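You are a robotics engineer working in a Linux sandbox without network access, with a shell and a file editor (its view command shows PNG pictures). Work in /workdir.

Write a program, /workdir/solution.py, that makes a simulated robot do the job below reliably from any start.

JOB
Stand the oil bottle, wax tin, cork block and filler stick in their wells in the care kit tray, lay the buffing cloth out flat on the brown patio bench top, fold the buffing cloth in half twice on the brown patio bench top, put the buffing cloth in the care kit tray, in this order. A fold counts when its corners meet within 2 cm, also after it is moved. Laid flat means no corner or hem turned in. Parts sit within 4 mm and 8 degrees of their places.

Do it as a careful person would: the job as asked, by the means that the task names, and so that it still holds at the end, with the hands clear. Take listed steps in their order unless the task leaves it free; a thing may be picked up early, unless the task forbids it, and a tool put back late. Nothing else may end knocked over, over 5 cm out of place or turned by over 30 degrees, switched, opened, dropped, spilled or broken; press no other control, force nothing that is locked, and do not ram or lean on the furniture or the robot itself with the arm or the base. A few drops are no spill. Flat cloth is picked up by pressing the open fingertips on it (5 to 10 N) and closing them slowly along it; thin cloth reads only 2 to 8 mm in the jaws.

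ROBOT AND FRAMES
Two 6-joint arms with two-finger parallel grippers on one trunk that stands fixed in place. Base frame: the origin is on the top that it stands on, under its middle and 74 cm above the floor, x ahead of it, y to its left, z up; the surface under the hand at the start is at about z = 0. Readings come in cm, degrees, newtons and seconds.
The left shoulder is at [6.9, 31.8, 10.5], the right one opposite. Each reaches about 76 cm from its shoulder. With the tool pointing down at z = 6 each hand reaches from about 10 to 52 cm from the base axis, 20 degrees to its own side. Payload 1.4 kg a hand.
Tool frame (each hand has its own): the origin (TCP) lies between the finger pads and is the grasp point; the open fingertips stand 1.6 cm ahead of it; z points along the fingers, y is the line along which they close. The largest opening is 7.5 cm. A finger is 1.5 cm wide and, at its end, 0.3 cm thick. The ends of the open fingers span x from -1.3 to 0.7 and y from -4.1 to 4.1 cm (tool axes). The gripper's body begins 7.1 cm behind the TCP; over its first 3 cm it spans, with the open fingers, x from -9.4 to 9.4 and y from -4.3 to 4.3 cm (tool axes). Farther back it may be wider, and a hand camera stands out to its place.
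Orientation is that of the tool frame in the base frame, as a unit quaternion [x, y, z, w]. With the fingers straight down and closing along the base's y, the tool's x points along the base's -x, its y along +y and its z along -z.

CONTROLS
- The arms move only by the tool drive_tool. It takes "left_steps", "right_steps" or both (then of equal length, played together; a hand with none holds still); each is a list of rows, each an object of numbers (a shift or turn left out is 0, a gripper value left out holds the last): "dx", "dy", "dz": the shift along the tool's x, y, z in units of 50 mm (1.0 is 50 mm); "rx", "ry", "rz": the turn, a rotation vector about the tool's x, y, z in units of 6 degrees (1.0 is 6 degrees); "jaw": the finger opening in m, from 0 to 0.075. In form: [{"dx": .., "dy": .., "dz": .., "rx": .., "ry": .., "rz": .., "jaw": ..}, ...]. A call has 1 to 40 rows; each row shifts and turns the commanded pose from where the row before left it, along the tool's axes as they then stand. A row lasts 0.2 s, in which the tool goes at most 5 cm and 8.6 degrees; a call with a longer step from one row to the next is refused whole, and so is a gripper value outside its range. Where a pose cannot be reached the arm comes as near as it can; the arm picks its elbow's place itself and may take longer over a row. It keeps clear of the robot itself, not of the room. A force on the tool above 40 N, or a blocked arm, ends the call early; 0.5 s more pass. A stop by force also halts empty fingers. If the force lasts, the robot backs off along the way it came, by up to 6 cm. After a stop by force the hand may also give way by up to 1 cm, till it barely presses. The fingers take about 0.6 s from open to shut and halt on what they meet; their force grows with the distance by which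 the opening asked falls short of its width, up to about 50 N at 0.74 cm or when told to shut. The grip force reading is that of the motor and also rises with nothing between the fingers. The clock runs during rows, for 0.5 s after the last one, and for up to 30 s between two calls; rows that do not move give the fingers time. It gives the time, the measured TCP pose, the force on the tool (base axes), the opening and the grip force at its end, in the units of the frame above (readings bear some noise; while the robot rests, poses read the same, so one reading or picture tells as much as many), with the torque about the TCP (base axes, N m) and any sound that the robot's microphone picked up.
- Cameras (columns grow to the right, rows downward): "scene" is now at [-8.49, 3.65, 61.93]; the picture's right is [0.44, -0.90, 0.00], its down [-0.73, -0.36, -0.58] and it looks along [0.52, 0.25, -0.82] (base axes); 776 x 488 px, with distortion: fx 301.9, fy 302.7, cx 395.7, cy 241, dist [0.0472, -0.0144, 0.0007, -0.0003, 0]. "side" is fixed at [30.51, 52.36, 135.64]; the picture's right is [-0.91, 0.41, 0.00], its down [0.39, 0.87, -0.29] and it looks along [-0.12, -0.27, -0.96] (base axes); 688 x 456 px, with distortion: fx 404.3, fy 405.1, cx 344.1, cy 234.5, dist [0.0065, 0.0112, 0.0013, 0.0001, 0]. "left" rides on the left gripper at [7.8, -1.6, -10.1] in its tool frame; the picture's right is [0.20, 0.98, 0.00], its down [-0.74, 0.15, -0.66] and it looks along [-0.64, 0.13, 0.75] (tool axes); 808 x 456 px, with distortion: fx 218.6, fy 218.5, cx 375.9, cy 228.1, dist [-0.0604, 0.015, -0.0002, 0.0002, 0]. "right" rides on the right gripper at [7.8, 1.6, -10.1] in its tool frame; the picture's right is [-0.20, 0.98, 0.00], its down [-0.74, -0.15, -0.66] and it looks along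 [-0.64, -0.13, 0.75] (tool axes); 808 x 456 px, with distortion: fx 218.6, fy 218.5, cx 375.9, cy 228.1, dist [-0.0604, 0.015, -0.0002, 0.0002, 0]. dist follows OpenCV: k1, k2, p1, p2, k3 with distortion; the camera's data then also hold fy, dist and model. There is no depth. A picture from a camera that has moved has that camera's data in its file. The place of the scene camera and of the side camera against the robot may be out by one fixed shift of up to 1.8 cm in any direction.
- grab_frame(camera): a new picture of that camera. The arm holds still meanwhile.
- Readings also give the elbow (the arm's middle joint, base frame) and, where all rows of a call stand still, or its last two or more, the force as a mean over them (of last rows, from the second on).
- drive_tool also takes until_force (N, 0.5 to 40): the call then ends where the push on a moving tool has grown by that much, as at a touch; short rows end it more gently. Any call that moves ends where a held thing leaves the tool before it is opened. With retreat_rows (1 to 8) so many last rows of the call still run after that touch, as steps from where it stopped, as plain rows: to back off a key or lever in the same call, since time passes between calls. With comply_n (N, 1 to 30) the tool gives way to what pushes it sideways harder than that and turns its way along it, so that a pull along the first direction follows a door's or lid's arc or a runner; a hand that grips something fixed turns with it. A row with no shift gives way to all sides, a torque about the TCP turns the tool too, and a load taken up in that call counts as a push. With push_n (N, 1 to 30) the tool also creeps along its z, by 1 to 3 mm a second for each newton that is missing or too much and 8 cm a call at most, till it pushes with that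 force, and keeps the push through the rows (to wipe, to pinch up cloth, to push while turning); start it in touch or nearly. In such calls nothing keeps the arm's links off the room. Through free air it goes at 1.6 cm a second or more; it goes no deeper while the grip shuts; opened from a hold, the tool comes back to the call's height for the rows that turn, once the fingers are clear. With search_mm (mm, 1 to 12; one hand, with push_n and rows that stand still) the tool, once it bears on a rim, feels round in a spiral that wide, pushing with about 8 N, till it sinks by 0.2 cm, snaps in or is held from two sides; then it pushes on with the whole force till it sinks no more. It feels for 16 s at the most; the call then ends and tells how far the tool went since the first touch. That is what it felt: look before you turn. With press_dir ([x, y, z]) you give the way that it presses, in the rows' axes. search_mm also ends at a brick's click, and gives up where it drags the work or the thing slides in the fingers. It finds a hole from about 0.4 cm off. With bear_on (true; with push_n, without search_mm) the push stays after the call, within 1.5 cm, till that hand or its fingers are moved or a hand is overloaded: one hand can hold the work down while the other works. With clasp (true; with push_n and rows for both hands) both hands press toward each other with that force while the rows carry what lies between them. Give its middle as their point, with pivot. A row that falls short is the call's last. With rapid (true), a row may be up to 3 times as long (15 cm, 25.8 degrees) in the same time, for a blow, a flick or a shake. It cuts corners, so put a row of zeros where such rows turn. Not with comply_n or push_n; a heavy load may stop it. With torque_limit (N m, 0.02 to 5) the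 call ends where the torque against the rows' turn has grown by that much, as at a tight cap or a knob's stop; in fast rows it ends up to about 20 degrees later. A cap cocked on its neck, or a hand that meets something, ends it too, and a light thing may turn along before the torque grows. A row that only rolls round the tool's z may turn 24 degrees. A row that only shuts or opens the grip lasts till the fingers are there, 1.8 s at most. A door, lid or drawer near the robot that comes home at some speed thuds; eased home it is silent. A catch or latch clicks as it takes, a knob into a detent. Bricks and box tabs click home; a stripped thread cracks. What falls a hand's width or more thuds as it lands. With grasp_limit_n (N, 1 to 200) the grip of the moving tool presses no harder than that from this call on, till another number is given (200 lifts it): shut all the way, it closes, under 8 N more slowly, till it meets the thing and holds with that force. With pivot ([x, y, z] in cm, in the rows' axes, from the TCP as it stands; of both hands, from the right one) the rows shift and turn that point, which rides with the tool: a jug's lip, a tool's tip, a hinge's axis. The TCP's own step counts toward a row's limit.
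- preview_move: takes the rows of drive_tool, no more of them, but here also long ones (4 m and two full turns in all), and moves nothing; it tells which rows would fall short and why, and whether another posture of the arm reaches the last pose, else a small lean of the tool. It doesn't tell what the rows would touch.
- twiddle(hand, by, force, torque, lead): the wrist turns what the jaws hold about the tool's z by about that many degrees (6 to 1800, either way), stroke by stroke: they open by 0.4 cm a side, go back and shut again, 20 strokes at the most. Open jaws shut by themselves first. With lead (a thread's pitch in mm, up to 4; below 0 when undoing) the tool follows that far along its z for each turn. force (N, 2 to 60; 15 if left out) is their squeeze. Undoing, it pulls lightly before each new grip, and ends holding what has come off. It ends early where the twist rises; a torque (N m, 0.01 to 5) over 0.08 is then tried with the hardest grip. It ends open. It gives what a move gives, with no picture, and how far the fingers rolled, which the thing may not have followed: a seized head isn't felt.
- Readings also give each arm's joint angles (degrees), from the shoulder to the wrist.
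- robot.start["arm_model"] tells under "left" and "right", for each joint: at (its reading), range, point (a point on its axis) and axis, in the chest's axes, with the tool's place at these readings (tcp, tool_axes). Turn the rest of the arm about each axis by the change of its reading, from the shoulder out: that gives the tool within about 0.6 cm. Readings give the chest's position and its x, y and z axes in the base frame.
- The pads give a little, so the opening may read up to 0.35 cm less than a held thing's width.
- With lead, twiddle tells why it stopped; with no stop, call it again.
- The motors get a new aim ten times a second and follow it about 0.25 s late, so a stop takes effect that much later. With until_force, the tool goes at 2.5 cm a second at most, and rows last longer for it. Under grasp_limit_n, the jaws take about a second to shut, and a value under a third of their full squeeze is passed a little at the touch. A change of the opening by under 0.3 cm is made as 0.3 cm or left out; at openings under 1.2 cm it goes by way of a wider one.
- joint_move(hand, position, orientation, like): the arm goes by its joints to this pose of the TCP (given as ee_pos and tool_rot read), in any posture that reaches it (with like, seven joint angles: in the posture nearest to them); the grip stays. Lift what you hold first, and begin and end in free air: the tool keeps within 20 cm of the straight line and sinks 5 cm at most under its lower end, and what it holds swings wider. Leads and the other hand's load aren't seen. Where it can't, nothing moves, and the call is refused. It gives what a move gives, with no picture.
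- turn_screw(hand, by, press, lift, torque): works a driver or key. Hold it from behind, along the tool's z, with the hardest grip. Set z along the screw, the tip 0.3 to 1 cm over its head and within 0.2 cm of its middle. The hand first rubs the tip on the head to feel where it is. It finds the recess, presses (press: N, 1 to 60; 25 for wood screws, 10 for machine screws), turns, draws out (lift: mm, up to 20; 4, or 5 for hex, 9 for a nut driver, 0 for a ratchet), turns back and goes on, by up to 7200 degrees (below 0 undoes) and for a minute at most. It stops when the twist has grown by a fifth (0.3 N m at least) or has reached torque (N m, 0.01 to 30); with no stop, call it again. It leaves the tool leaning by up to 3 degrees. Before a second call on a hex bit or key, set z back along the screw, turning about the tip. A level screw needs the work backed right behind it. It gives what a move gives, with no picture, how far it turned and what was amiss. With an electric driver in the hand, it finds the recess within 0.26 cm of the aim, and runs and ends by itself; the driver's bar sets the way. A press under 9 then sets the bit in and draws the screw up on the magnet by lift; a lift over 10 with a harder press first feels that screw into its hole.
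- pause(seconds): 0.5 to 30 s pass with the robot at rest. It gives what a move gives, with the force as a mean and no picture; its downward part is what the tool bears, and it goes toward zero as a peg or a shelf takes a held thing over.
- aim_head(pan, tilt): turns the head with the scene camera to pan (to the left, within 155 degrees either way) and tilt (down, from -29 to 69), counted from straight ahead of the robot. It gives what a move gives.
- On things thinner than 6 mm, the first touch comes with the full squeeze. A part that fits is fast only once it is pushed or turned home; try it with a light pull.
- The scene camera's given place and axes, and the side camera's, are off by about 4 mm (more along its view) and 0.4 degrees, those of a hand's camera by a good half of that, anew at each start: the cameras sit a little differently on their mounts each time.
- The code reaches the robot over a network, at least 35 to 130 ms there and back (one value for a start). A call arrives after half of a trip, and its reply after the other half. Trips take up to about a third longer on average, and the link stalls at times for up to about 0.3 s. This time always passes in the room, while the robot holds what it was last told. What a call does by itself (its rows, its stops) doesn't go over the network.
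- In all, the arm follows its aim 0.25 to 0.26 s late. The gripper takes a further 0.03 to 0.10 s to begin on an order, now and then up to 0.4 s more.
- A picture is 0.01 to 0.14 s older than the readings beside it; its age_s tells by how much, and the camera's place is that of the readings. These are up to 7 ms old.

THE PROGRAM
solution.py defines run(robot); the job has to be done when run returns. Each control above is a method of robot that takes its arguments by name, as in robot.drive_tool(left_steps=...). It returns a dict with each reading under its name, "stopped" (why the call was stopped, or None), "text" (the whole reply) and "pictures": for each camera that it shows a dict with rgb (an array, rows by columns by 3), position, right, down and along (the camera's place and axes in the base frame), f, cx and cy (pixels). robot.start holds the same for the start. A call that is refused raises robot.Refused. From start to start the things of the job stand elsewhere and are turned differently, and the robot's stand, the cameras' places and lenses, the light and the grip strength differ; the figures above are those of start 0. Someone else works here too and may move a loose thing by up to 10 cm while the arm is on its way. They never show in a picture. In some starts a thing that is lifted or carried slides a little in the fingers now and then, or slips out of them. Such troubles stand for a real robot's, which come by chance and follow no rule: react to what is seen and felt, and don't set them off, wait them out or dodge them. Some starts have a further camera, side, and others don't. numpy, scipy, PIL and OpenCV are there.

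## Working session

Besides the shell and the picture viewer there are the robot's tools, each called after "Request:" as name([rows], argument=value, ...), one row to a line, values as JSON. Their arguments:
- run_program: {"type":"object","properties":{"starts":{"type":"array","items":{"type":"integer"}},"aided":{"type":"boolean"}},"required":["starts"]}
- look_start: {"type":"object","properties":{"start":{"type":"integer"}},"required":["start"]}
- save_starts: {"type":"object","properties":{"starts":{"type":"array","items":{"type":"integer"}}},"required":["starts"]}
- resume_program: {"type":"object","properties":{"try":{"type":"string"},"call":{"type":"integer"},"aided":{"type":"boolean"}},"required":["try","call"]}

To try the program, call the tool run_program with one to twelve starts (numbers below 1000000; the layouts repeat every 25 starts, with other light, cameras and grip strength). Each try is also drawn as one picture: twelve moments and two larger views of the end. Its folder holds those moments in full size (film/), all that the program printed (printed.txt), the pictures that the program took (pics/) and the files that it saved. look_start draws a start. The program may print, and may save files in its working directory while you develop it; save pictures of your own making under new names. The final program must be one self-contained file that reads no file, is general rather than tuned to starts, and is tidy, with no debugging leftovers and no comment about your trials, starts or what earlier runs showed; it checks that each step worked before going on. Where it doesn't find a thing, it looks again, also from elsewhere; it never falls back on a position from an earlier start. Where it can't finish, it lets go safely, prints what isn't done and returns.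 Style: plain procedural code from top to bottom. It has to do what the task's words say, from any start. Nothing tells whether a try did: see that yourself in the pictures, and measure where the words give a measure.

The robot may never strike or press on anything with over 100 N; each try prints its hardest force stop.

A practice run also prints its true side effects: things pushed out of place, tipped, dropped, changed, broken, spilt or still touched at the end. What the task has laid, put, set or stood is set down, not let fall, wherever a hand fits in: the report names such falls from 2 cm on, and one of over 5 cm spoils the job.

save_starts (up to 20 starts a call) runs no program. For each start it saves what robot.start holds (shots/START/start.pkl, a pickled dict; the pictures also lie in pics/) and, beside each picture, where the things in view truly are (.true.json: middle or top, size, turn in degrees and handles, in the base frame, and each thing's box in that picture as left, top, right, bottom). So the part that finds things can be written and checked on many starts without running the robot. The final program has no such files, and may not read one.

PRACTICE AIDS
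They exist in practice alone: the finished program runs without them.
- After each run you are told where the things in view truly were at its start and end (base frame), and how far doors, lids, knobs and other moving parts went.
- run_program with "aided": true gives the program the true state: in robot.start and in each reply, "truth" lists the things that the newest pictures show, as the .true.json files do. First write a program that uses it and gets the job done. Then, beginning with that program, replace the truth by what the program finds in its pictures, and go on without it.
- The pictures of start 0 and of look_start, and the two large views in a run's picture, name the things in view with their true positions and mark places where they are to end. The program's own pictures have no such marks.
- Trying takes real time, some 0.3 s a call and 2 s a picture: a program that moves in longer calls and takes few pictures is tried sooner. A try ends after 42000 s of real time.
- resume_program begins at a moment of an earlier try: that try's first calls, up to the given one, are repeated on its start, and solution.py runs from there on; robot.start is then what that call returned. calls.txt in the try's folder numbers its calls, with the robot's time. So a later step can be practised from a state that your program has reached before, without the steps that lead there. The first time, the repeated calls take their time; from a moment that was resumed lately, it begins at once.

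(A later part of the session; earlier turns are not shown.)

```bash
cd /workdir; cat dev/src/70_cloth.py dev/src/72_pinch.py
```

```text
# --------------------------------------------------------------------------- seeing the cloth


def yellowness(view):
    """Near 1 on the cloth, near 0 on wood and on white."""
    r, g, b = cv2.split(smooth(view, 0.7))
    return np.clip(((g - b) / (g + b + 12) - 0.2) / 0.24, 0, 1) * np.clip((g / (r + 3) - 0.56) / 0.08, 0, 1)


def cloth_shape(job, view, z=0.2, cell=0.2):
    """The largest yellow patch, the tin aside, mapped on the level z, or None. Its outline runs anticlockwise."""
    tin = PARTS[1]
    hide_part(view, tin, seat_pose(job, tin))
    ground = grid_points((-25, 75), (-75, 100), cell, z)
    mask = sample(yellowness(view) * ~view.hidden, project(view, ground)) > 0.5
    mask = cv2.morphologyEx(mask.astype(np.uint8), cv2.MORPH_OPEN, np.ones((3, 3)))
    mask = cv2.morphologyEx(mask, cv2.MORPH_CLOSE, np.ones((5, 5)))
    contour = max(cv2.findContours(mask, cv2.RETR_EXTERNAL, cv2.CHAIN_APPROX_NONE)[0], key=cv2.contourArea, default=None)
    if contour is None or cv2.contourArea(contour) * cell ** 2 < 40:
        return None
    mask = cv2.drawContours(np.zeros_like(mask), [contour], 0, 1, -1)
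    points = ground[mask > 0][:, :2]
    return SimpleNamespace(outline=ground[contour[:, 0, 1], contour[:, 0, 0], :2], points=points, middle=points.mean(0),
                           cover=len(points) * (cell / CLOTH_SIDE) ** 2, cell=cell, origin=ground[0, 0, :2], level=z,
                           depth=cv2.distanceTransform(mask, cv2.DIST_L2, 5) * cell)


def depth_in(shape, points):
    """How far points lie inside the shape's outline."""
    return sample(shape.depth, ((points - shape.origin) / shape.cell)[..., ::-1])


def see_cloth(job):
    """Get the arms out of the way and look for the cloth: on the bench first, then to the sides."""
    park(job)
    shape = cloth_shape(job, look_towards(job, (36, -18)))
    if shape and shape.middle[1] < 25:
        return shape
    travel(job, {"left": rest_pose(job, "left", 0)})
    for place in ((10, 60), (30, 40), (30, -45)):
        shape = cloth_shape(job, look_towards(job, place))
        if shape:
            return shape
    raise Trouble("the cloth isn't in sight")


def hem_pixels(view, yellow, points, normals, reach):
    """Which of these points of an outline have the cloth's edge within reach along their normals, and the edge's pixels."""
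    pixels = project(view, points[:, None] + np.linspace(-reach, reach, 41)[:, None] * normals[:, None])
    inside = sample(yellow, pixels) > 0.5
    found = visible(view, pixels).all(1) & inside[:, :2].all(1) & ~inside[:, -2:].any(1)
    return found, project(view, points + ((inside.mean(1) - 0.5) * 2 * reach)[:, None] * normals)[found]


def aiming_error(job, hand, shape):
    """How far the fingertips truly are from where they are reckoned, by the cloth's outline in the hand's picture."""
    view, tip = look(job, hand), tip_of(tool(job, hand))
    reckoned, yellow, change = view.pose, yellowness(view), np.zeros(6)
    along = np.roll(shape.outline, -4, 0) - np.roll(shape.outline, 4, 0)
    normals = np.c_[along[:, 1], -along[:, 0], np.zeros(len(along))] / (np.linalg.norm(along, axis=1)[:, None] + 1e-9)
    points = np.c_[shape.outline, np.full(len(along), shape.level)]
    near = np.flatnonzero(np.linalg.norm(points - tip, axis=1) < 27)[::4]
    for reach in (2.4, 1.4, 1.0):
        found, pixels = hem_pixels(view, yellow, points[near], normals[near], reach)
        if found.sum() < 8:
            return np.zeros(3)
        seen, facing = points[near[found]], normals[near[found]]

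        def misfit(change):
            view.pose = nudge(reckoned, change)
            off = ((on_plane(view, pixels, shape.level) - seen) * facing).sum(1)
            return np.r_[off / (0.15 + np.linalg.norm(seen - tip, axis=1) / 70), change / (0.5, 0.5, 0.2, 0.3, 0.3, 0.5)]

        change = least_squares(misfit, change, loss="soft_l1", max_nfev=15).x
        view.pose = nudge(reckoned, change)
    error = compose(view.pose, compose(invert(reckoned), (tip, np.eye(3))))[0] - tip
    job.trace("aim", hand, error, change[3:], found.sum(), round(np.median(np.abs(misfit(change))), 1))
    return at_height(error, 0)


def sharp_corners(outline, most=125):
    """Indices of the points where an outline turns a corner of at most so many degrees."""
    ahead, behind = np.roll(outline, -18, 0) - outline, np.roll(outline, 18, 0) - outline
    angles = np.degrees(np.arctan2(ahead[:, 0] * behind[:, 1] - ahead[:, 1] * behind[:, 0], (ahead * behind).sum(1))) % 360
    angles += np.arange(len(angles)) * 1e-6
    least = np.min([np.roll(angles, shift) for shift in range(-15, 16)], axis=0)
    return np.flatnonzero((angles == least) & (angles < most))


def stretches(outline, corners, first, way):
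    """Stretches of an outline from one of its corners, one way round: where each ends, how far it bows, and if at a corner."""
    order = (first + way * np.arange(len(outline) // 2)) % len(outline)
    points = outline[order] - outline[first]
    lengths = np.linalg.norm(points, axis=1) + 1e-9
    bows = np.tril(np.abs(points[:, None, 0] * points[:, 1] - points[:, None, 1] * points[:, 0]) / lengths[:, None]).max(1)
    ends = {*np.flatnonzero(np.isin(order, corners)), *(np.argmax(lengths > length) for length in (21, 24.5, 28, 31.5))}
    return [(outline[order[end]], bows[end], order[end] in corners) for end in ends if 19 < lengths[end] < CLOTH_SIDE + 3]


def four_sides(shape):
    """The quadrilateral that fits a shape: its corners, anticlockwise from the far left, the sides that follow them,
    and how much cloth is missing at each corner."""
    centre, size, angle = cv2.minAreaRect(shape.outline.astype(np.float32))
    corners = cv2.boxPoints((centre, size, angle)).astype(float)
    turn = wrap(angle, 90)
    corners = corners[np.argsort([(heading(corner - centre) - turn) % 360 for corner in corners])]
    for band in (4.0, 2.0, 1.2):
        lines = []
        for a, b in zip(corners, np.roll(corners, -1, 0)):
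            along, out = (shape.outline - a) @ unit(b - a) / norm(b - a), (shape.outline - a) @ direction(heading(b - a) - 90)
            points = shape.outline[(np.abs(along - 0.5) < 0.42) & (np.abs(out) < band)]
            dx, dy, x, y = cv2.fitLine(np.r_[points, [a, b]].astype(np.float32), cv2.DIST_L1, 0, 0.01, 0.01).ravel()
            lines.append((-dy, dx, dy * x - dx * y))
        crossings = np.cross(np.roll(lines, 1, 0), lines)
        corners = crossings[:, :2] / crossings[:, 2:]
    gaps = np.linalg.norm(shape.points - corners[:, None], axis=-1).min(1)
    return SimpleNamespace(corners=corners, sides=np.linalg.norm(np.roll(corners, -1, 0) - corners, axis=1), gaps=gaps)
# --------------------------------------------------------------------------- pinching the cloth


def pinch_pose(job, hand, point, yaw, room=1.2):
    """The most upright clear pose with level fingertips on a point and the tool turned to a heading, or None."""
    level = float(ground_level(job, at_height(point, 0)))
    for pitch in sorted(range(-36, 41, 4), key=lambda pitch: abs(pitch - 1)):
        poses = [tip_pose(at_height(point, level + z), attitude(yaw, pitch)) for z in (0, 4)]
        if all(joints_for(job, hand, pose, 6) is not None for pose in poses) and clearance(job, hand, poses, 5).min() > room:
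            return poses[0]
    return None


def pinch_near(job, hand, shape, target, yaw, margin, skews):
    """The cost and pose of the best pinch near a point of the outline, with both fingertips well on the cloth.

    skews gives the cost of each turn of the tool away from the heading yaw.
    """
    points = shape.points[np.linalg.norm(shape.points - target, axis=1) < 8]
    options = []
    for skew, cost in skews.items():
        across = direction(yaw + skew + 90) * PINCH_OPENING / 2
        fits = np.min([depth_in(shape, points + side * across) for side in (-1, 0, 1)], axis=0) > margin
        if fits.any():
            point = points[np.argmin(np.linalg.norm(points - target, axis=1) + 100 * ~fits)]
            pose = pinch_pose(job, hand, point, yaw + skew)
            if pose:
                failures = sum(norm(point - spot) < 2.5 for spot in job.failed_spots)
                options.append((cost + norm(point - target) + 5 * (1 + pose[1][2, 2]) + 4 * failures, pose))
    return min(options, key=lambda option: option[0], default=(math.inf, None))


def yaw_of(pose):
    return wrap(heading(pose[1][:, 1]) - 90)


def press(job, spots, forces, heights=(1.2, 0.7, 0.3, 0.1), shares=(0.2, 0.5, 0.8, 1)):
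    """Bring the fingertips down at these poses and bear down with growing shares of these forces."""
    follow(job, {hand: [must_reach(job, hand, above(pose, z)) for z in (*heights, *[0.1] * len(shares))] for hand, pose in spots.items()},
           forces={hand: np.r_[np.zeros(len(heights)), shares] * forces[hand] for hand in spots})


def shut_along(job, spots, forces, opening, pressed=True):
    """Close the pressed fingertips slowly to an opening; should a call be stopped, press again and go on."""
    for _ in range(8):
        try:
            if not pressed:
                press(job, spots, forces, (), (0.6, 1))
            steps = 1 + int(max(width(job, hand) - opening for hand in spots) / 0.45)
            return set_jaws(job, {hand: np.linspace(width(job, hand), opening, steps + 1)[1:] if opening else [0] * 3
                                  for hand in spots}, grasp_limit_n=200)
        except Trouble:
            pressed = False


def pinch(job, spots, forces):
    """Press the open fingertips on the cloth at these poses and close them along it, easing off for the last squeeze."""
    press(job, spots, forces)
    shut_along(job, spots, forces, 1.3)
    shut_along(job, spots, dict.fromkeys(spots, job.ease), 0, False)


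def holds_cloth(job, hand):
    return 0.185 < width(job, hand) < 3


def let_go(job, hands, opening=PINCH_OPENING, rise=6.0):
    """Open the fingers and lift them off the cloth."""
    set_jaws(job, {hand: [opening] for hand in hands})
    carry(job, {hand: [tip_of(tool(job, hand)) + rise * UP] for hand in hands}, step=2)


def stroke(job, spots, shifts, jaws=None):
    """Press the fingertips lightly on the cloth at these poses and slide them along the bench."""
    paths = {}
    for hand, pose in spots.items():
        poses = [pose] + [nearest_pose(job, hand, tip_of(pose) + at_height(share * shifts[hand], 0.1), pose[1], job.q[hand])
                          for share in np.linspace(0.2, 1, 5)]
        last = np.argmin(np.r_[clearance(job, hand, poses[1:], PINCH_OPENING + 0.5), 0] > 0.9)
        paths[hand] = [must_reach(job, hand, poses[min(k, last)]) for k in range(1, 6)]
    follow(job, paths, jaws, dict.fromkeys(paths, [3.0] * 5))
    carry(job, {hand: [tip_of(tool(job, hand)) + 6 * UP] for hand in spots}, step=2)


def take(job, shape, spots, aim=True):
    """Pinch the cloth at these poses; a hand that comes up empty tries again a little further in."""
    job.failed_spots += [tip_of(pose)[:2] for pose in spots.values()]
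    travel(job, {hand: above(pose, 4) for hand, pose in spots.items()}, dict.fromkeys(spots, PINCH_OPENING))
    if aim:
        note(job, job.robot.pause(seconds=0.5))
        spots = {hand: (pose[0] - aiming_error(job, hand, shape), pose[1]) for hand, pose in spots.items()}
    for attempt in range(1, 4):
        come_to(job, {hand: above(pose, 1.6) for hand, pose in spots.items()})
        pinch(job, spots, dict.fromkeys(spots, 7.0))
        spots = {hand: (pose[0] + at_height(0.6 * unit(shape.middle - tip_of(pose)[:2]), 0), pose[1])
                 for hand, pose in spots.items() if not holds_cloth(job, hand)}
        if not spots:
            return
        let_go(job, spots, PINCH_OPENING + 0.4 * attempt, 3.5)
    raise Trouble("the fingers don't get hold of the cloth")


def landing_pose(job, hand, point, yaw):
    """A clear pose with level fingertips on a point, turned from this heading by as little as the arm needs."""
    for turn in sorted(range(-112, 113, 8), key=abs):
        pose = pinch_pose(job, hand, point, yaw + turn, 1.5)
        if pose:
            return pose
    raise Trouble(f"the {hand} hand can't get down at {np.round(point, 1)}")


def lay_start(landing, way, height, swing=0.0):
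    """Where the fingertips wait before they lay the cloth along a way that ends at the landing pose."""
    return tip_of(landing) + at_height(swing * unit(way) - way, height + swing / 4)


def draw_down(job, landings, way, height, swing=0.0):
    """Draw the hanging cloth down along the bench; a swing back first makes its lower edge land further behind."""
    shares, levels = np.array([(0, 0.11, 0.4, 0.69, 0.89, 0.99, 1), (1, 0.91, 0.74, 0.54, 0.3, 0.1, 0)])
    curve = np.c_[np.outer(shares - 1, way), np.maximum(levels * height, 1.5)]
    lengths = np.r_[0, np.cumsum(np.linalg.norm(np.diff(curve, axis=0), axis=1))]
    marks = np.r_[np.arange(0 if swing else 2, lengths[-1] - 4, 3.9), lengths[-1] - np.array([3.5, 1.6, 0.5, 0])]
    offsets = [at_height(share * swing * unit(way) - way, height + swing / 4) for share in (0.62, 0.24) if swing]
    offsets += list(np.array([np.interp(marks, lengths, values) for values in curve.T]).T)
    paths = {}
    for hand, landing in landings.items():
        start, paths[hand] = tool(job, hand), [job.q[hand]]
        for offset, share in zip(offsets, np.clip((np.arange(len(offsets)) - 1) / (len(offsets) - 4), 0, 1)):
            pose = nearest_pose(job, hand, tip_of(landing) + offset, blend(start, landing, share)[1], paths[hand][-1])
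            paths[hand].append(must_reach(job, hand, pose))
    follow(job, {hand: path[1:] for hand, path in paths.items()})


def put_cloth_down(job):
    """After a mishap, lower what the hands may still hold, beside the tray or where they are, and get them clear."""
    for _ in range(4):
        tips = {hand: tip_of(tool(job, hand)) for hand in HANDS}
        high = {hand: tip for hand, tip in tips.items() if width(job, hand) < 3 and tip[2] > 6}
        try:
            if high:
                middle = np.mean(list(high.values()), axis=0)
                shift = at_height((36, -20) if len(high) == 2 or "right" in high else (30, left_lane(job) - 8), middle[2]) - middle
                shift *= middle[1] < 40
                carry(job, {hand: [tip + shift, at_height(tip + shift, 4)] for hand, tip in high.items()},
                      {hand: attitude(bearing(hand, tip + shift), 20) for hand, tip in high.items()})
            low = [hand for hand in HANDS if width(job, hand) < 3 or tip_of(tool(job, hand))[2] < 3]
            return let_go(job, low) if low else None
        except Trouble:
            pass
    set_jaws(job, {hand: [PINCH_OPENING] for hand in HANDS})
```

```bash
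cd /workdir; cat dev/src/74_flatten.py dev/src/76_fold.py; cat dev/dbg.py; cat dev/x_fold2.py
```

```text
# --------------------------------------------------------------------------- laying the cloth out


def left_lane(job):
    """The y along which the left hand works beside the tray."""
    return min(place_points(job.tray, box_corners((-16.5, 16.5), (-12.8, 12.8), (0,)))[:, 1].min() - 6, -3.0)


def hem_place(job, hand, outward, apart):
    """Where a hand ends up that lays the cloth outward, as far as the left arm reaches, or inward."""
    lane = left_lane(job)
    far = ARM_BASE["left"][0] + math.sqrt(56.5 ** 2 - min(45.0, ARM_BASE["left"][1] - lane) ** 2)
    return np.array([far if outward else 21.5, lane - apart * (hand == "right")])


def round_base(hand, radius, angle, z):
    return at_height(ARM_BASE[hand][:2] + radius * direction(angle), z)


def draw_out(job, shape):
    """Lift the cloth by an outlying tip and draw it out along the bench; gives the way that its tail points."""
    options = []
    for tip, hand in itertools.product(shape.outline[sharp_corners(shape.outline, 150)], HANDS):
        yaw = bearing(hand, tip) + wrap(heading(tip - shape.middle) - bearing(hand, tip), 180)
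        cost, pose = pinch_near(job, hand, shape, tip, yaw, 1.6, {skew: abs(skew) / 30 for skew in range(-75, 76, 25)})
        options.append((cost - norm(tip - shape.middle) + 4 * (hand == "left"), hand, pose))
    _, hand, pose = min(options, key=lambda option: option[0], default=(0, None, None))
    if not pose:
        raise Trouble("the cloth is out of reach")
    take(job, shape, {hand: pose}, aim=False)
    head = np.array((20, -22) if hand == "left" else (24, -36))
    way, landing = head - (53, left_lane(job) - 1), landing_pose(job, hand, head, bearing(hand, head))
    start, finish = bearing(hand, pose[0]), lay_start(landing, way, 47)
    carry(job, {hand: [at_height(tip_of(pose), 20), round_base(hand, 29, start, 55)]}, {hand: attitude(start, 20)}, 3.5)
    arc = [easy_pose(job, hand, round_base(hand, 28, angle, 56), pitch=60) for angle in np.linspace(start, bearing(hand, finish), 4)[1:]]
    follow(job, joint_paths(job, {hand: arc}))
    carry(job, {hand: [finish]}, {hand: landing[1]})
    note(job, job.robot.pause(seconds=2))
    draw_down(job, {hand: landing}, way, 47)
    let_go(job, [hand])
    return -unit(way)


def skew_costs(job, hand, outward):
    """The drawback of each turn of the jaws against the hem: askew they hold badly, and one that the arm
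    can't keep till the end twists the corner."""
    skews = np.arange(-105 if hand == "left" else -45, 106, 15)
    kept = np.array([skew for skew in skews if pinch_pose(job, hand, hem_place(job, hand, outward, 31), skew, 1.5)] + [360])
    return {skew: 1.2 * abs(math.sin(math.radians(2 * skew))) + abs(skew) / 150 + np.abs(kept - skew).min() / 14 for skew in skews}


def plan_lay(job, shape, ends, skews):
    """How the left and the right hand take the cloth at two points of its outline and which way they lay it, or None."""
    yaw = wrap(heading(ends[0] - ends[1]) - 90)
    outward = (shape.middle - ends[0]) @ direction(yaw) < 0
    if abs(yaw) > 120:
        return None
    costs, poses = zip(*(pinch_near(job, hand, shape, end, yaw, 1.2, skews[hand, outward]) for hand, end in zip(HANDS, ends)))
    if not all(poses) or any(arm_gap(job, {hand: must_reach(job, hand, raised(job, hand, pose, height))
                                           for hand, pose in zip(HANDS, poses)}) < 2.5 for height in (0, 13)):
        return None
    return SimpleNamespace(cost=sum(costs) + (not outward), spots=dict(zip(HANDS, poses)), yaw=yaw, outward=outward, ends=ends)


def choose_hold(job, shape, trail):
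    """The plan to lift the cloth by a corner that has trailed, and as much of a hem beside it as lies open; or None."""
    edge, holds, best = shape.outline, [], (-math.inf, None)
    corners = sharp_corners(edge, 135)
    skews = {key: skew_costs(job, *key) for key in itertools.product(HANDS, (True, False))}
    for first, way in itertools.product(corners, (1, -1)):
        lag = (edge[corners] @ trail).max() - edge[first] @ trail
        for end, bow, at_corner in stretches(edge, corners, first, way):
            length = norm(end - edge[first])
            merit = min(length, CLOTH_SIDE) - 1.2 * max(0, lag - 2) - 2.5 * max(0, bow - 0.9 - 0.04 * length) + 5 * (at_corner and length > 31)
            holds += [(merit + 4 * (length < 31), (edge[first], end)), (merit, (end, edge[first]))]
    for merit, ends in sorted(holds, key=lambda hold: -hold[0]):
        plan = plan_lay(job, shape, ends, skews) if merit - 6 > max(best[0], -5) else None
        if plan and merit - plan.cost > best[0]:
            best = merit - plan.cost, plan
    job.trace("hold", round(best[0], 1))
    return best[1]


def hands_apart(job):
    return norm(tip_of(tool(job, "left")) - tip_of(tool(job, "right")))


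def stretch(job):
    """Draw the right hand away till the taut cloth holds it back; gives the distance between the hands."""
    tip, apart = tip_of(tool(job, "right")), hands_apart(job)
    for extra in np.arange(1.5, 1.25 * CLOTH_SIDE - apart, 1.5):
        carry(job, {"right": [tip - (0, extra, 0)]})
        if apart + extra - hands_apart(job) > 1.3:
            break
    return hands_apart(job)


def lay_out(job, shape, plan):
    """Lift the cloth with both hands, stretch it and draw it down on the bench; gives the way that its tail points."""
    def landings(apart):
        return {hand: landing_pose(job, hand, hem_place(job, hand, plan.outward, apart), yaw_of(plan.spots[hand]) - plan.yaw) for hand in HANDS}

    take(job, shape, plan.spots)
    way = np.array([(24 if plan.outward else 61) - hem_place(job, "left", plan.outward, 0)[0], 0]) * -1
    height, swing = (33, 11) if plan.outward else (35.5, 0)
    spots, routes = landings(max(hands_apart(job) - 1, 17)), {}
    carry(job, {hand: [at_height(tip_of(tool(job, hand)), 13)] for hand in HANDS})
    for hand in HANDS:
        first, last = tip_of(tool(job, hand)), lay_start(spots[hand], way, height, swing)
        routes[hand] = [at_height((first + last) / 2, 27), last]
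    carry(job, routes, {hand: spots[hand][1] for hand in HANDS})
    spots = landings(stretch(job) - 0.3)
    job.trace("apart", round(hands_apart(job), 1), [(round(wrap(yaw_of(plan.spots[h]) - plan.yaw)), round(yaw_of(spots[h]))) for h in HANDS])
    draw_down(job, spots, way, height, swing)
    press(job, spots, dict.fromkeys(HANDS, 3.0), (0.8, 0.3))
    # The inner fingers stay put while the outer ones spread the corners.
    spread = {hand: spots[hand][1][:2, 1] * np.clip(spots[hand][1][:2, 1] @ (2 * np.sign(way[0]), side), -2.4, 2.4)
              for hand, side in zip(HANDS, (1.2, -2.4))}
    stroke(job, spots, spread, dict.fromkeys(HANDS, np.linspace(1.3, PINCH_OPENING + 0.5, 5)))
    return -unit(way)


def flatten_step(job, shape, trail):
    plan = choose_hold(job, shape, trail) if shape.middle[1] < 25 else None
    if plan:
        job.trace("lay", np.array(plan.ends).round().tolist(), round(plan.yaw), plan.outward)
    trail = lay_out(job, shape, plan) if plan else draw_out(job, shape)
    job.failed_spots = []
    return trail
# --------------------------------------------------------------------------- folding and stowing the cloth


def reach_spot(job, hand, point, yaw):
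    pose = pinch_pose(job, hand, point, yaw)
    if not pose:
        raise Trouble("the cloth is out of reach")
    return pose


def drape(job, ends, way, axes):
    """Lift what the hands hold till it hangs free, draw it along a way that ends over these points, and let go."""
    routes = {}
    for hand, end in ends.items():
        first = tip_of(tool(job, hand))
        routes[hand] = [at_height(first, 6), at_height(first, 19), at_height(end - way, 19)]
    carry(job, routes, axes, 2)
    note(job, job.robot.pause(seconds=1))
    job.hook("hang")
    carry(job, {hand: [at_height(end - share * way, z) for share, z in ((0.92, 16.3), (0.58, 14), (0.29, 10.5), (0, 5.5))]
                for hand, end in ends.items()})
    job.hook("laid")
    let_go(job, list(ends))


def fold_once(job, shape):
    """Lift the flat cloth by the middles of its side hems, so that its halves hang together, and lay it down."""
    far_left, near_left, near_right, far_right = four_sides(shape).corners
    ends = (far_left + near_left) / 2, (far_right + near_right) / 2
    across = unit(ends[0] - ends[1])
    spots = {hand: reach_spot(job, hand, end - side * 1.6 * across, heading(across) - 90 - side * 90)
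             for hand, end, side in zip(HANDS, ends, (1, -1))}
    take(job, shape, spots)
    ends = {hand: np.array([28, left_lane(job) - aside]) for hand, aside in zip(HANDS, (0, hands_apart(job) + 0.8))}
    drape(job, ends, np.array([-24.0, 0]), {hand: rot_y(-20) @ attitude(yaw) for hand, yaw in zip(HANDS, (-90, 90))})


def fold_again(job, shape):
    """Raise a ridge through both layers of the halved cloth, lift the cloth by it and lay it down sideways."""
    far_left, near_left, near_right, far_right = four_sides(shape).corners
    fold, edge = (near_left + near_right) / 2, (far_left + far_right) / 2
    yaw = heading(near_left + far_left - near_right - far_right) - 90
    for point in (fold + 1.7 * direction(yaw), fold + 0.45 * (edge - fold)):
        spot = reach_spot(job, "right", point, yaw)
        travel(job, {"right": above(spot, 4)}, {"right": 6})
        pinch(job, {"right": spot})
        if norm(point - fold) < 3:
            carry(job, {"right": [at_height(point, 4), at_height(point, 1)]}, step=1.5)
            let_go(job, ["right"], 6, 5)
    drape(job, {"right": landing_pose(job, "right", np.array([33, -34]), 0)}, np.array([0, -20.0]), 15.5)


def stow(job, shape):
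    """Lift the folded cloth by the middle of its last fold and lay it in the tray's bay."""
    far_left, near_left, near_right, far_right = four_sides(shape).corners
    yaw = heading(far_right - near_right)
    spot = reach_spot(job, "right", (near_right + far_right) / 2 + 1.7 * direction(yaw + 90), yaw + 90)
    travel(job, {"right": above(spot, 4)}, {"right": 5})
    pinch(job, {"right": spot})
    end = place_points(job.tray, at_height(BAY_CENTRE + (0, -7), 0))[:2]
    drape(job, {"right": landing_pose(job, "right", end, 90)}, np.array([0, -16.0]), 17.5)
"""dev helpers: truth, logging"""
import os,pickle,time,core
from core import *
np.set_printoptions(precision=2,suppress=True,linewidth=200)
def start_no(): return int(os.getcwd().split('start')[-1])
LOGF=None
def log(*a):
    global LOGF
    if LOGF is None: LOGF=open('log.txt','w')
    print(*a,file=LOGF,flush=True)
class Spy:
    """wraps robot: remembers truth, keeps pictures"""
    def __init__(s,robot): s.r=robot; s.start=robot.start; s.Refused=robot.Refused; s.truth={t['name']:t for t in robot.start.get('truth') or []}; s.n=0; s.pics=[]; s.calls=0; s.t0=time.time(); s.cmd={h:read_pose(robot.start,h) for h in HANDS}; s.moves=[]
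    def __getattr__(s,name):
        f=getattr(s.r,name)
        def g(**kw):
            r=f(**kw); s.calls+=1
            if name=='drive_tool':
                for h in HANDS:
                    if h+'_steps' not in kw: continue
                    Q=[]
                    for w in kw[h+'_steps']:
                        s.cmd[h]=compose(s.cmd[h],(5*np.array([w.get(k,0) for k in('dx','dy','dz')]),rot(6*np.array([w.get(k,0) for k in('rx','ry','rz')])))); Q.append(inverse(h,s.cmd[h]))
                    if r['stopped']: s.cmd[h]=read_pose(r,h)
                    s.moves.append((h,Q,inverse(h,read_pose(r,h)),r['stopped'],s.calls))
            if name=='grab_frame':
                s.n+=1; s.truth.update({t['name']:t for t in r.get('truth') or []}); s.seen=[t['name'] for t in r.get('truth') or []]
            elif r.get('stopped'): log('STOPPED',name,r['stopped'][:70])
            elif name=='drive_tool' and 'out of reach' in r['text']: log('SHORT',[l for l in r['text'].splitlines() if 'out of reach' in l],[np.round(r[h+'_ee_pos']).tolist() for h in HANDS],[np.round(r[h+'_joint angles']).tolist() for h in HANDS])
            return r
        return g
_look=core.look
def look(job,camera,tag=''):
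    v=_look(job,camera); v.cam=camera; v.tag=tag; v.truth=dict(job.robot.truth); v.reading={k:x for k,x in job.reading.items() if k not in('pictures','text','truth','arm_model')}; v.arms={h:job.q[h].copy() for h in HANDS}
    w=SimpleNamespace(**vars(v)); os.makedirs('v',exist_ok=True); w.file=f'v/{len(job.robot.pics):03d}.png'; cv2.imwrite(w.file,v.rgb,[cv2.IMWRITE_PNG_COMPRESSION,1]); w.rgb=None; w.hidden=np.packbits(v.hidden); w.call=job.robot.calls
    job.robot.pics.append(w); return v
core.look=look
def dump(job):
    job.trace=job.hook=None
    pickle.dump((SimpleNamespace(**{k:v for k,v in vars(job).items() if k!='robot'}),job.robot.pics),open('views.pkl','wb'))
def load(run,keep=None):
    job,V=pickle.load(open(f'/workdir/runs/{run}/views.pkl','rb')); V=[v for v in V if not keep or keep(v)]; job.trace=print
    for v in V:
        v.rgb=cv2.imread(f'/workdir/runs/{run}/{v.file}') if hasattr(v,'file') else cv2.imdecode(v.png,1); v.hidden=np.unpackbits(v.hidden)[:v.rgb[:,:,0].size].reshape(v.rgb.shape[:2])>0
    return job,V
def keep(job,name): pickle.dump(SimpleNamespace(**{k:v for k,v in vars(job).items() if k not in('robot','reading','trace','hook')}),open(f'job_{name}.pkl','wb')); log('KEEP',name,'calls',job.robot.calls,'t',job.reading['time'])
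def restore(robot,run,name):
    job=pickle.load(open(f'/workdir/runs/{run}/job_{name}.pkl','rb')); job.robot=robot; job.trace=log; job.failed_spots=[]; job.hook=lambda name:cloth(job,'h '+name); note(job,robot.start); job.load=getattr(job,'load',dict.fromkeys(HANDS,np.zeros((0,3)))); return job
def miss(job,hand,pose):
    p,R=tool(job,hand); return p-pose[0],rotvec(R@pose[1].T)
def cloth(job,tag,cam='scene'):
    look(job,cam,tag); return truth_log(job,tag)
def truth_log(job,tag):
    t=job.robot.truth['buffing cloth']; C=np.array(t['own_corners'])
    log('CLOTH',tag,'' if 'buffing cloth' in job.robot.seen else 'STALE',C.tolist(),t['lies_open'],'t',job.reading['time'],'calls',job.robot.calls)
    return C
def tag(job,name): job.robot.pics[-1].tag=name
def spread(C): return round(max(norm(a[:2]-b[:2]) for a in C for b in C),1)
def wrap_fn(name,after=None,before=None):
    f=getattr(core,name)
    def g(*a,**k):
        if before: before(*a,**k)
        r=f(*a,**k)
        if after: after(r,*a,**k)
        return r
    setattr(core,name,g); globals()[name]=g
def _take(job,shape,spots,**k):
    [v for v in job.robot.pics if v.cam=='scene'][-1].spots=spots
wrap_fn('take',before=_take)
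def _pinched(r,job,spots,*a,**k):
    for h,p in spots.items(): log('  pinch',h,tip_of(p)[:2].round(1),'yaw',round(heading(p[1][:,1])-90),'tilt',round(math.degrees(math.acos(-p[1][2,2]))),'off',(tip_of(tool(job,h))-tip_of(p)).round(1),'w',width(job,h))
wrap_fn('pinch',_pinched)
def _pressed(r,job,spots,force,*a,**k):
    log('  press',force,*[((tip_of(tool(job,h))-tip_of(p)).round(1),job.reading[h+'_force']) for h,p in spots.items()])
wrap_fn('press',_pressed)
def true_parts(job,seated=True):
    for part in PARTS:
        job.places[part.name]=compose(job.tray,(at_height(part.seat,.6),np.eye(3)))

def parts_from_truth(job):
    for part in PARTS:
        for n,t in job.robot.truth.items():
            if n.endswith(part.name): job.places[part.name]=(at_height(t['centre'],t['foot_top_z'][0]),rot_z(t['yaw']+90))
def state(job,name):
    shape=see_cloth(job); t=job.robot.truth['buffing cloth']['lies_open']; tag(job,f'{name} {t} {shape.cover:.2f}'); C=truth_log(job,name)
    if shape.cover>.7 or name[0]!='s':
        q=four_sides(shape); log('  quad',q.corners.round(1).tolist(),'sides',q.sides.round(1),'gaps',q.gaps.round(1)); shape.quad=q
    if name[0]!='s':
        D=np.linalg.norm(C[:,None]-C,axis=-1); log('  pairs',np.sort(D[np.triu_indices(4,1)]).round(1))
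    return shape,t
def guarded(f):
    def run(robot):
        import traceback
        box=[]
        try: f(Spy(robot),box)
        except Exception as e: log('FAILED',traceback.format_exc()[-900:])
        finally:
            if box: dump(box[0])
    return run
def end_job(robot,run):
    job=pickle.load(open(f'/workdir/runs/{run}/views.pkl','rb'))[0]; job.robot=robot; job.trace=log; note(job,robot.start); return job
def corners(job): return np.array(job.robot.truth['buffing cloth']['own_corners'])
def closeup(job,hand,point,tag,yaw=None,z=7):
    yaw=bearing(hand,point) if yaw is None else yaw
    p=at_height(np.array(point[:2])-3*direction(yaw),z)
    travel(job,{hand:nearest_pose(job,hand,p,attitude(yaw,10),job.q[hand])},{hand:7.5}); note(job,job.robot.pause(seconds=.5)); look(job,hand,tag); return truth_log(job,tag)
def dist(job,tag,cam='scene'):
    C=cloth(job,tag,cam); log('  d01 d12 d23 d30 d02 d13',[float(round(norm(C[i]-C[j]),1)) for i,j in ((0,1),(1,2),(2,3),(3,0),(0,2),(1,3))]); return C
def take_at(job,pts,yaws=None):
    spots={h:pinch_pose(job,h,np.array(p[:2]),(yaws or {}).get(h,0)) for h,p in pts.items()}
    travel(job,{h:above(p,4) for h,p in spots.items()},dict.fromkeys(spots,4)); pinch(job,spots); return spots
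def rapid(job,hands,offsets):
    rows={}
    for h in hands:
        base=job.command[h]; poses=[base]+[(base[0]+np.array(o[:3],float),rot(np.array(o[3:6] if len(o)>3 else (0,0,0),float))@base[1]) for o in offsets]
        rows[h]=[row_between(a,b) for a,b in zip(poses,poses[1:])]; job.command[h]=poses[-1]
    drive(job,rows,rapid=True)
def jshake(job,hands,dqs):
    rows={}
    for h in hands:
        q=inverse(h,job.command[h]); poses=[job.command[h]]+[forward(h,q+np.array(d,float)) for d in dqs]
        rows[h]=[row_between(a,b) for a,b in zip(poses,poses[1:])]; job.command[h]=poses[-1]
    t=job.reading['time']; drive(job,rows,rapid=True); log('  shake took',round(job.reading['time']-t,1),len(dqs),[l for l in job.reading['text'].split('\n') if 'reach' in l or 'stop' in l])
def variant():
    import fcntl
    with open('/workdir/dev/queue.txt','r+') as f:
        fcntl.flock(f,fcntl.LOCK_EX); L=f.read().splitlines(); f.seek(0); f.truncate(); f.write('\n'.join(L[1:]))
    log('VARIANT',L[0]); return SimpleNamespace(**eval('dict(%s)'%L[0]))
def flat108(robot,box):
    job=restore(robot,'042_start108','parts'); box.append(job)
    travel(job,{h:above(rest_pose(job,h),1) for h in HANDS})
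    return job,state(job,'s5')[0]
def pairs(job,tag,cam='scene',P=((0,1),(3,2))):
    look(job,cam,tag); C=corners(job); log('PAIRS',tag,*[(C[j]-C[i]).round(1) for i,j in P],'z',C[:,2],'tips',*[tip_of(tool(job,h)).round(1) for h in HANDS],'w',[width(job,h) for h in HANDS],'' if 'buffing cloth' in job.robot.seen else 'STALE'); return C
def move_tips(job,routes,axes,step=2.5): carry(job,routes,axes,step)
def half108(robot,box,run='052_start108'):
    job=end_job(robot,run); box.append(job); job.hook=lambda n:None
    job.command={h:read_pose(robot.start,h) for h in HANDS}
    for k in range(2): travel(job,{h:above(rest_pose(job,h),1-k) for h in HANDS})
    return job,state(job,'f1')[0]
import sys; sys.path.insert(0,'/workdir/dev')
from dbg import *
def grab(job,shape,spots,forces,opening=4.4):
    travel(job,{h:above(p,4) for h,p in spots.items()},dict.fromkeys(spots,opening)); note(job,job.robot.pause(seconds=.5))
    spots={h:(p[0]-aiming_error(job,h,shape),p[1]) for h,p in spots.items()}
    come_to(job,{h:above(p,1.6) for h,p in spots.items()}); log('gap',round(arm_gap(job,job.q),1)); pinch(job,spots,forces); job.hook('shut')
def fold2(job,shape,V):
    fl,nl,nr,fr=shape.quad.corners; C,O=(nl+nr)/2,(fl+fr)/2; out=unit(O-C); yaw=heading(out)
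    P={'left':C+V.ci*out,'right':O-V.oi*out}
    grab(job,shape,{h:tip_pose(at_height(P[h],0),attitude(yaw,t)) for h,t in zip(HANDS,(38,-10))},dict(zip(HANDS,V.force)))
    carry(job,{h:[at_height(P[h],7)] for h in HANDS},{h:attitude(yaw,t) for h,t in zip(HANDS,(44,-5))},2); job.hook('tent'); look(job,'left','t')
    log('  tent',[round(norm(c-tip_of(tool(job,'right'))),1) for c in corners(job)])
    way=V.way*direction(yaw+90)
    ends={h:P[h]+way*.45+s*.4*out for h,s in zip(HANDS,(-1,1))}; axes={h:attitude(yaw,t) for h,t in zip(HANDS,(55,0))}
    routes={h:[at_height(P[h],12),at_height(P[h],19),at_height(e-way,19)] for h,e in ends.items()}
    carry(job,routes,axes,2); note(job,job.robot.pause(seconds=1)); job.hook('hang')
    carry(job,{h:[at_height(e-s*way,z) for s,z in ((0.92,16.3),(0.58,14),(0.29,10.5),(0,V.z))] for h,e in ends.items()},{h:attitude(yaw,t) for h,t in zip(HANDS,(48,-8))}); job.hook('laid')
    let_go(job,HANDS)
@guarded
def run(robot,box):
    V=variant(); job,shape=half108(robot,box,'053_start108'); job.ease=V.ease
    job.hook=lambda n:(pairs(job,n,P=((0,1),(0,2),(0,3))),look(job,'right','r'),log('   gap',round(arm_gap(job,job.q),1)))
    fold2(job,shape,V); shape,t=state(job,'f2'); job.hook('f2'); keep(job,'quarter')
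```

```bash
cd /workdir; cat dev/lg.sh; cat runs/058*/log.txt | tail -20; cat runs/077*/solution.py; tail -30 runs/077*/log.txt; cat runs/076*/solution.py
```

```text
#!/bin/bash
for r in "$@"; do for f in /workdir/runs/$r*/log.txt; do grep -v -e '  press' -e 'CLOTH f1' -e '  quad' -e KEEP -e '34.7 34.7' $f | sed 's/tips \[[^]]*\]/tip/' | cut -c1-190; done; done
CLOTH f1  [[30.5, -42.5, 0.1], [31.9, -42.6, 0.1], [48.7, -11.7, 1.0], [48.4, -12.4, 0.1]] 0.51 t 552.7 calls 3
  quad [[49.599998474121094, -11.300000190734863], [33.900001525878906, -3.4000000953674316], [18.0, -35.20000076293945], [32.70000076293945, -43.0]] sides [17.5 35.5 16.6 35.9] gaps [0.2 0.2 0.4 1.4]
  pairs [ 1.2  1.4 34.4 35.  35.2 35.8]
SHORT ['right hand out of reach, approached as far as the arm can: row 36 (row 36: the arm would meet the other arm; short by 1.5 cm and 0.0 degrees)'] [[25.0, -20.0, 7.0], [40.0, -27.0, 9.0]] [[75.0, 40.0, 0.0, 67.0, 43.0, 117.0, 38.0], [-1.0, 29.0, 0.0, 78.0, 79.0, 85.0, 28.0]]
FAILED grab
    travel(job,{h:above(p,4) for h,p in spots.items()},dict.fromkeys(spots,opening)); note(job,job.robot.pause(seconds=.5))
    ~~~~~~^^^^^^^^^^^^^^^^^^^^^^^^^^^^^^^^^^^^^^^^^^^^^^^^^^^^^^^^^^^^^^^^^^^^^^^^^^
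  File "/workdir/dev/core.py", line 731, in travel
    follow(job, paths, jaws)
    ~~~~~~^^^^^^^^^^^^^^^^^^
  File "/workdir/dev/core.py", line 651, in follow
    send(job, commands, jaws, **options)
    ~~~~^^^^^^^^^^^^^^^^^^^^^^^^^^^^^^^^
  File "/workdir/dev/core.py", line 619, in send
    drive(job, {hand: rows[hand][first:first + 40] for hand in rows}, **options)
    ~~~~~^^^^^^^^^^^^^^^^^^^^^^^^^^^^^^^^^^^^^^^^^^^^^^^^^^^^^^^^^^^^^^^^^^^^^^^
  File "/workdir/dev/core.py", line 600, in drive
    raise Trouble(problem)
core.Trouble: right hand out of reach, approached as far as the arm can: row 36 (row 36: the arm would meet the other arm; short by 1.5 cm and 0.0 degrees)

import sys,re; sys.path.insert(0,'/workdir/dev')
from dbg import *
@guarded
def run(robot,box):
    job,shape=half108(robot,box); rng=np.random.default_rng(0); out=[]
    for L,yaw,pitch in (((31,-12,4),-90,10),((31,-12,4),-90,22),((31,-12,4),-90,34),((31,-12,19),-90,30),((50,-12,19),-70,50),((34,-10,6),0,15),((40,-7,33),0,60),((27,-19,5),-90,30),((27,-19,5),-30,38),((24,-8,6),-140,0)):
      try:
        travel(job,{'left':nearest_pose(job,'left',np.array(L,float),attitude(yaw,pitch))}); note(job,job.robot.pause(seconds=.5))
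        ql=job.q['left'].copy(); n=0
        for k in range(600):
            a=rng.uniform(-110,10) if k>=12 else -90; ry=rng.uniform(-110,110) if k>=12 else (90,0)[k//6]; rp=(rng.uniform(-25,40) if L[2]<25 else rng.uniform(35,70)) if k>=12 else (k%6)*8; dz=rng.uniform(-3,5)*(k>=12)
            ds=np.arange(28,5,-1.)
            poses=[tip_pose(np.array(L)+at_height(d*direction(a),dz),attitude(ry,rp)) for d in ds]
            qs=[inverse('right',p) for p in poses]
            ok=[q is not None and np.all(q>joint_low(p[0][2])+3) and np.all(q<JOINT_HIGH-3) for p,q in zip(poses,qs)]
            if not all(ok[:14]) or arm_gap(job,{'left':ql,'right':qs[0]})<5: continue
            m=ok.index(False) if False in ok else len(ok); poses=poses[:m]; qs=qs[:m]
            q0=inverse('right',job.command['right']); pre=[forward('right',q) for q in np.linspace(q0,qs[0],7)[1:-1]]
            P=[job.command['right']]+pre+poses
            try: r=robot.preview_move(right_steps=[row_between(x,y) for x,y in zip(P,P[1:])])
            except Exception as e: log('ERR',str(e)[:200]); continue
            t=r['text'] if isinstance(r,dict) else str(r)
            out.append((ql,qs,t,(L,yaw,pitch,a,ry,rp,dz))); n+=1
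            if n>=40: break
      except Exception as e: log('EXC',L,str(e)[:200])
      pickle.dump(out,open('prev.pkl','wb'))
CLOTH f1  [[40.4, -40.6, 0.1], [41.3, -40.3, 0.2], [41.8, -5.6, 1.0], [40.9, -5.6, 0.1]] 0.5 t 547.4 calls 3
  quad [[42.5, -5.400000095367432], [25.0, -5.400000095367432], [25.0, -40.70000076293945], [42.0, -40.099998474121094]] sides [17.5 35.3 17.  34.7] gaps [0.2 0.3 1.6 0.8]
  pairs [ 1.   1.3 34.7 34.7 35.  35. ]
import sys; sys.path.insert(0,'/workdir/dev')
from dbg import *
def swivel(job,h,a,b,force,op):
    travel(job,{h:above(a,4)},{h:op}); come_to(job,{h:above(a,1.6)}); press(job,{h:a},{h:force})
    n=int(steps_between(a,b,1.5,4))+1
    for part in np.array_split(np.arange(1,n+1)/n,2):
        follow(job,{h:[must_reach(job,h,above(blend(a,b,s),.1)) for s in part]},forces={h:[force]*len(part)}); job.hook('tw'); log('   F',job.reading[h+'_force'])
    carry(job,{h:[tip_of(tool(job,h))+6*UP]},step=2)
@guarded
def run(robot,box):
    V=variant(); job,shape=half108(robot,box)
    job.hook=lambda n:(pairs(job,n,P=((0,1),(3,2),(0,3))),look(job,'right','r'))
    fl,nl,nr,fr=shape.quad.corners; C,O=(nl+nr)/2,(fl+fr)/2; M=C+V.frac*(O-C); yaw=heading(O-C)
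    T=np.array(V.to)
    swivel(job,'right',tip_pose(at_height(M,0),attitude(yaw+V.y0)),tip_pose(at_height(T,0),attitude(V.y0+V.turn)),V.force,7.4)
    shape,t=state(job,'f1b'); keep(job,'turned')
```

```bash
cd /workdir; cat dev/show.py dev/raw.py dev/ed.py dev/fake.py; grep -n "def above\|def ground_level\|def seat_pose\|def hide_part" -A8 dev/core.py
```

```text
"""show.py run[,run] [tagfilter] : top views of the logged scene/side pictures"""
import sys; sys.path.insert(0,'/workdir/dev')
from dbg import *
from mont import mont
import glob
def top(v,xs=(5,65),ys=(-58,12),cell=.22,z=0.2):
    G=grid_points(xs,ys,cell,z)[::-1,::-1]; im=sample(v.rgb.astype(np.float32),project(v,G)).astype(np.uint8)[:,:,::-1].copy()
    t=v.truth.get('buffing cloth')
    if t:
        for k,p in enumerate(t['own_corners']):
            p=on_plane(v,project(v,np.array(p,float)),z); c=(int((G[0,0,1]-p[1])/cell),int((G[0,0,0]-p[0])/cell)); cv2.circle(im,c,2,(0,0,255),-1); cv2.putText(im,str(k),(c[0]+3,c[1]),0,.4,(255,0,0),1)
    for h,p in getattr(v,'spots',{}).items():
        a,b=[tip_of(p)+s*2*p[1][:,1] for s in (1,-1)]; cv2.line(im,*[(int((G[0,0,1]-q[1])/cell),int((G[0,0,0]-q[0])/cell)) for q in (a,b)],(0,160,0) if h=='left' else (255,0,255),2)
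    return im
if __name__=='__main__':
    ims=[];lab=[]; tags=sys.argv[2].split(',') if len(sys.argv)>2 else None
    for d in sorted(sum([glob.glob(f'/workdir/runs/{r}*') for r in sys.argv[1].split(',')],[])):
        run=d.split('/')[-1]; job,V=load(run,lambda v:v.tag)
        for v in V:
            if v.tag and (not tags or any(v.tag.startswith(t) for t in tags)):
                if v.cam=='side': v.pose=v.given[0]+job.scene_error[:3],v.given[1]
                ims.append(top(v) if v.cam not in HANDS else cv2.resize(v.rgb[20:340,170:580,::-1],(319,273))); lab.append(run[9:]+' '+v.tag)
    mont(ims,int(sys.argv[3]) if len(sys.argv)>3 else min(5,len(ims)),float(sys.argv[4]) if len(sys.argv)>4 else 1,'/workdir/dev/m1.png',lab)
"""raw.py run tags cols scale [crop x0,y0,x1,y1]: the logged pictures as they are, true corners marked"""
from show import *
ims=[];lab=[]; tags=sys.argv[2].split(','); crop=eval(sys.argv[5]) if len(sys.argv)>5 else None
for d in sorted(sum([glob.glob(f'/workdir/runs/{r}*') for r in sys.argv[1].split(',')],[])):
    run=d.split('/')[-1]; job,V=load(run,lambda v:v.tag)
    for v in V:
        if v.tag and any(v.tag.startswith(t) for t in tags):
            im=v.rgb[:,:,::-1].copy(); t=v.truth.get('buffing cloth')
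            for k,p in enumerate(t['own_corners']):
                c=tuple(int(x) for x in project(v,np.array(p,float))); cv2.circle(im,c,1,(0,0,255),-1); cv2.putText(im,str(k),(c[0]+5,c[1]),0,.35,(255,0,0),1)
            if crop: im=im[crop[1]:crop[3],crop[0]:crop[2]]
            else: im=cv2.resize(im,(776,460))
            ims.append(im); lab.append(run[9:]+' '+v.tag)
mont(ims,int(sys.argv[3]),float(sys.argv[4]),'/workdir/dev/m1.png',lab)
"""edit helpers"""
def sub(f,a,b):
    f='/workdir/dev/src/'+f if '/' not in f else f
    s=open(f).read(); assert s.count(a)>=1,(f,a); open(f,'w').write(s.replace(a,b))
def span(f,a,b,new):
    """replace from the start of a up to the start of b (None: the end)"""
    f='/workdir/dev/src/'+f if '/' not in f else f
    s=open(f).read(); i=s.index(a); j=s.index(b,i+1) if b else len(s); open(f,'w').write(s[:i]+new+s[j:])
"""kinematic stand-in for the robot"""
from dbg import *
class Fake:
    def __init__(s,job):
        s.cmd={h:forward(h,job.q[h]) for h in HANDS}; s.q={h:job.q[h].copy() for h in HANDS}; s.w={h:4. for h in HANDS}; s.t=0; s.calls=0; s.rows=[]; s.pics=[SimpleNamespace(cam='scene')]; s.job=job; s.worst={}
        job.command=dict(s.cmd); job.robot=s; note(job,s.read())
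    def read(s):
        r={'text':'','time':s.t,'stopped':None,'head pan, tilt':np.zeros(2)}
        for h,side in zip(HANDS,(-1,1)):
            q=s.q[h]; r[h+'_joint angles']=[side*q[0],q[1],0,q[2]+90,q[3]+90,90-side*q[4],-side*q[5]]; r[h+'_width']=s.w[h]
            r[h+'_ee_pos']=forward(h,q)[0]; r[h+'_tool_rot']=Rotation.from_matrix(forward(h,q)[1]).as_quat()
        return r
    def pause(s,seconds): s.t+=seconds; return s.read()
    def drive_tool(s,left_steps=None,right_steps=None,**k):
        n=len(left_steps or right_steps); s.calls+=1; s.t+=.5+.2*n; rows=[]
        for i in range(n):
            for h,st in zip(HANDS,(left_steps,right_steps)):
                if st:
                    w=st[i]; s.cmd[h]=compose(s.cmd[h],(5*np.array([w.get(k,0) for k in('dx','dy','dz')]),rot(6*np.array([w.get(k,0) for k in('rx','ry','rz')]))))
                    if 'jaw' in w: s.w[h]=max(.24,100*w['jaw'])
            for h in HANDS:
                c=inverse(h,s.cmd[h])
                if c is None: print('BEYOND',h,s.cmd[h][0])
                else: s.q[h]=c-np.clip(c-s.q[h],-FRICTION_LAG,FRICTION_LAG)
            q=s.q; P={h:true_pose(s.job,h,q[h]) for h in HANDS}
            rows.append(np.r_[tip_of(P['left']),tip_of(P['right']),arm_gap(s.job,q),[clearance(s.job,h,[P[h]],s.w[h])[0] for h in HANDS],[math.degrees(math.acos(min(1,-P[h][1][2,2]))) for h in HANDS]])
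        s.rows.append(np.array(rows)); return s.read()
def shape_of(poly,cell=.2):
    ground=grid_points((-25,75),(-75,100),cell,.2); mask=np.zeros(ground.shape[:2],np.uint8)
    cv2.fillPoly(mask,[np.round((np.array(poly)-ground[0,0,:2])/cell).astype(np.int32)[:,::-1]],1)
    contour=cv2.findContours(mask,cv2.RETR_EXTERNAL,cv2.CHAIN_APPROX_NONE)[0][0]; points=ground[mask>0][:,:2]
    return SimpleNamespace(outline=ground[contour[:,0,1],contour[:,0,0],:2],points=points,middle=points.mean(0),cover=len(points)*(cell/35)**2,cell=cell,origin=ground[0,0,:2],level=.2,depth=cv2.distanceTransform(mask,cv2.DIST_L2,5)*cell)
def fake_job(run='033_start3'):
    job=pickle.load(open(f'/workdir/runs/{run}/job_parts.pkl','rb')); job.failed_spots=[]; job.trace=print; job.hook=lambda *a:None; Fake(job); return job
core.stretch=lambda job:hands_apart(job)
core.aiming_error=lambda *a:np.zeros(3)
import dbg; dbg.log=print
990:def ground_level(job, points):
991-    """The height of what lies under points: the bench, the tray's floor, its rack or its walls."""
992-    local = place_points(invert(job.tray), points)
993-    return np.select([inside(BAY_HALF, BAY_CENTRE, local), inside(RACK_HALF, RACK_CENTRE, local), inside(TRAY_HALF, (0, 0), local)],
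994-                     [TRAY_FLOOR, RACK_TOP, TRAY_HEIGHT], 0.0)
995-
996-
997-def in_sight(job, view, points):
998-    """Which points show in a picture, hidden neither by the hand nor by the tray."""
--
1063:def hide_part(view, part, pose):
1064-    """Mark the pixels that a part covers."""
1065-    pixels = project(view, place_points(pose, part_hull(part)))
1066-    view.hidden = cv2.fillConvexPoly(view.hidden.astype(np.uint8), cv2.convexHull(pixels.astype(np.int32)), 1) > 0
1067-
1068-
1069-def lying_pose(part, middle, yaw):
1070-    """The pose of a round part that lies over this point of the ground, its top towards a heading."""
1071-    axes = rot_z(yaw) @ rot_y(90)
--
1106:def seat_pose(job, part):
1107-    return compose(job.tray, (at_height(part.seat, TRAY_FLOOR), np.eye(3)))
1108-
1109-
1110-def is_seated(job, part):
1111-    place = job.places[part.name]
1112-    return norm(place[0] - seat_pose(job, part)[0]) < 0.6 and place[1][2, 2] > math.cos(math.radians(7))
1113-
1114-
1115:def above(pose, height):
1116-    return pose[0] + height * UP, pose[1]
1117-
1118-
1119-def backed_off(pose, distance):
1120-    return pose[0] - distance * pose[1][:, 2], pose[1]
1121-
1122-
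1123-def grip_pose(part, place, spin, pitch):
```

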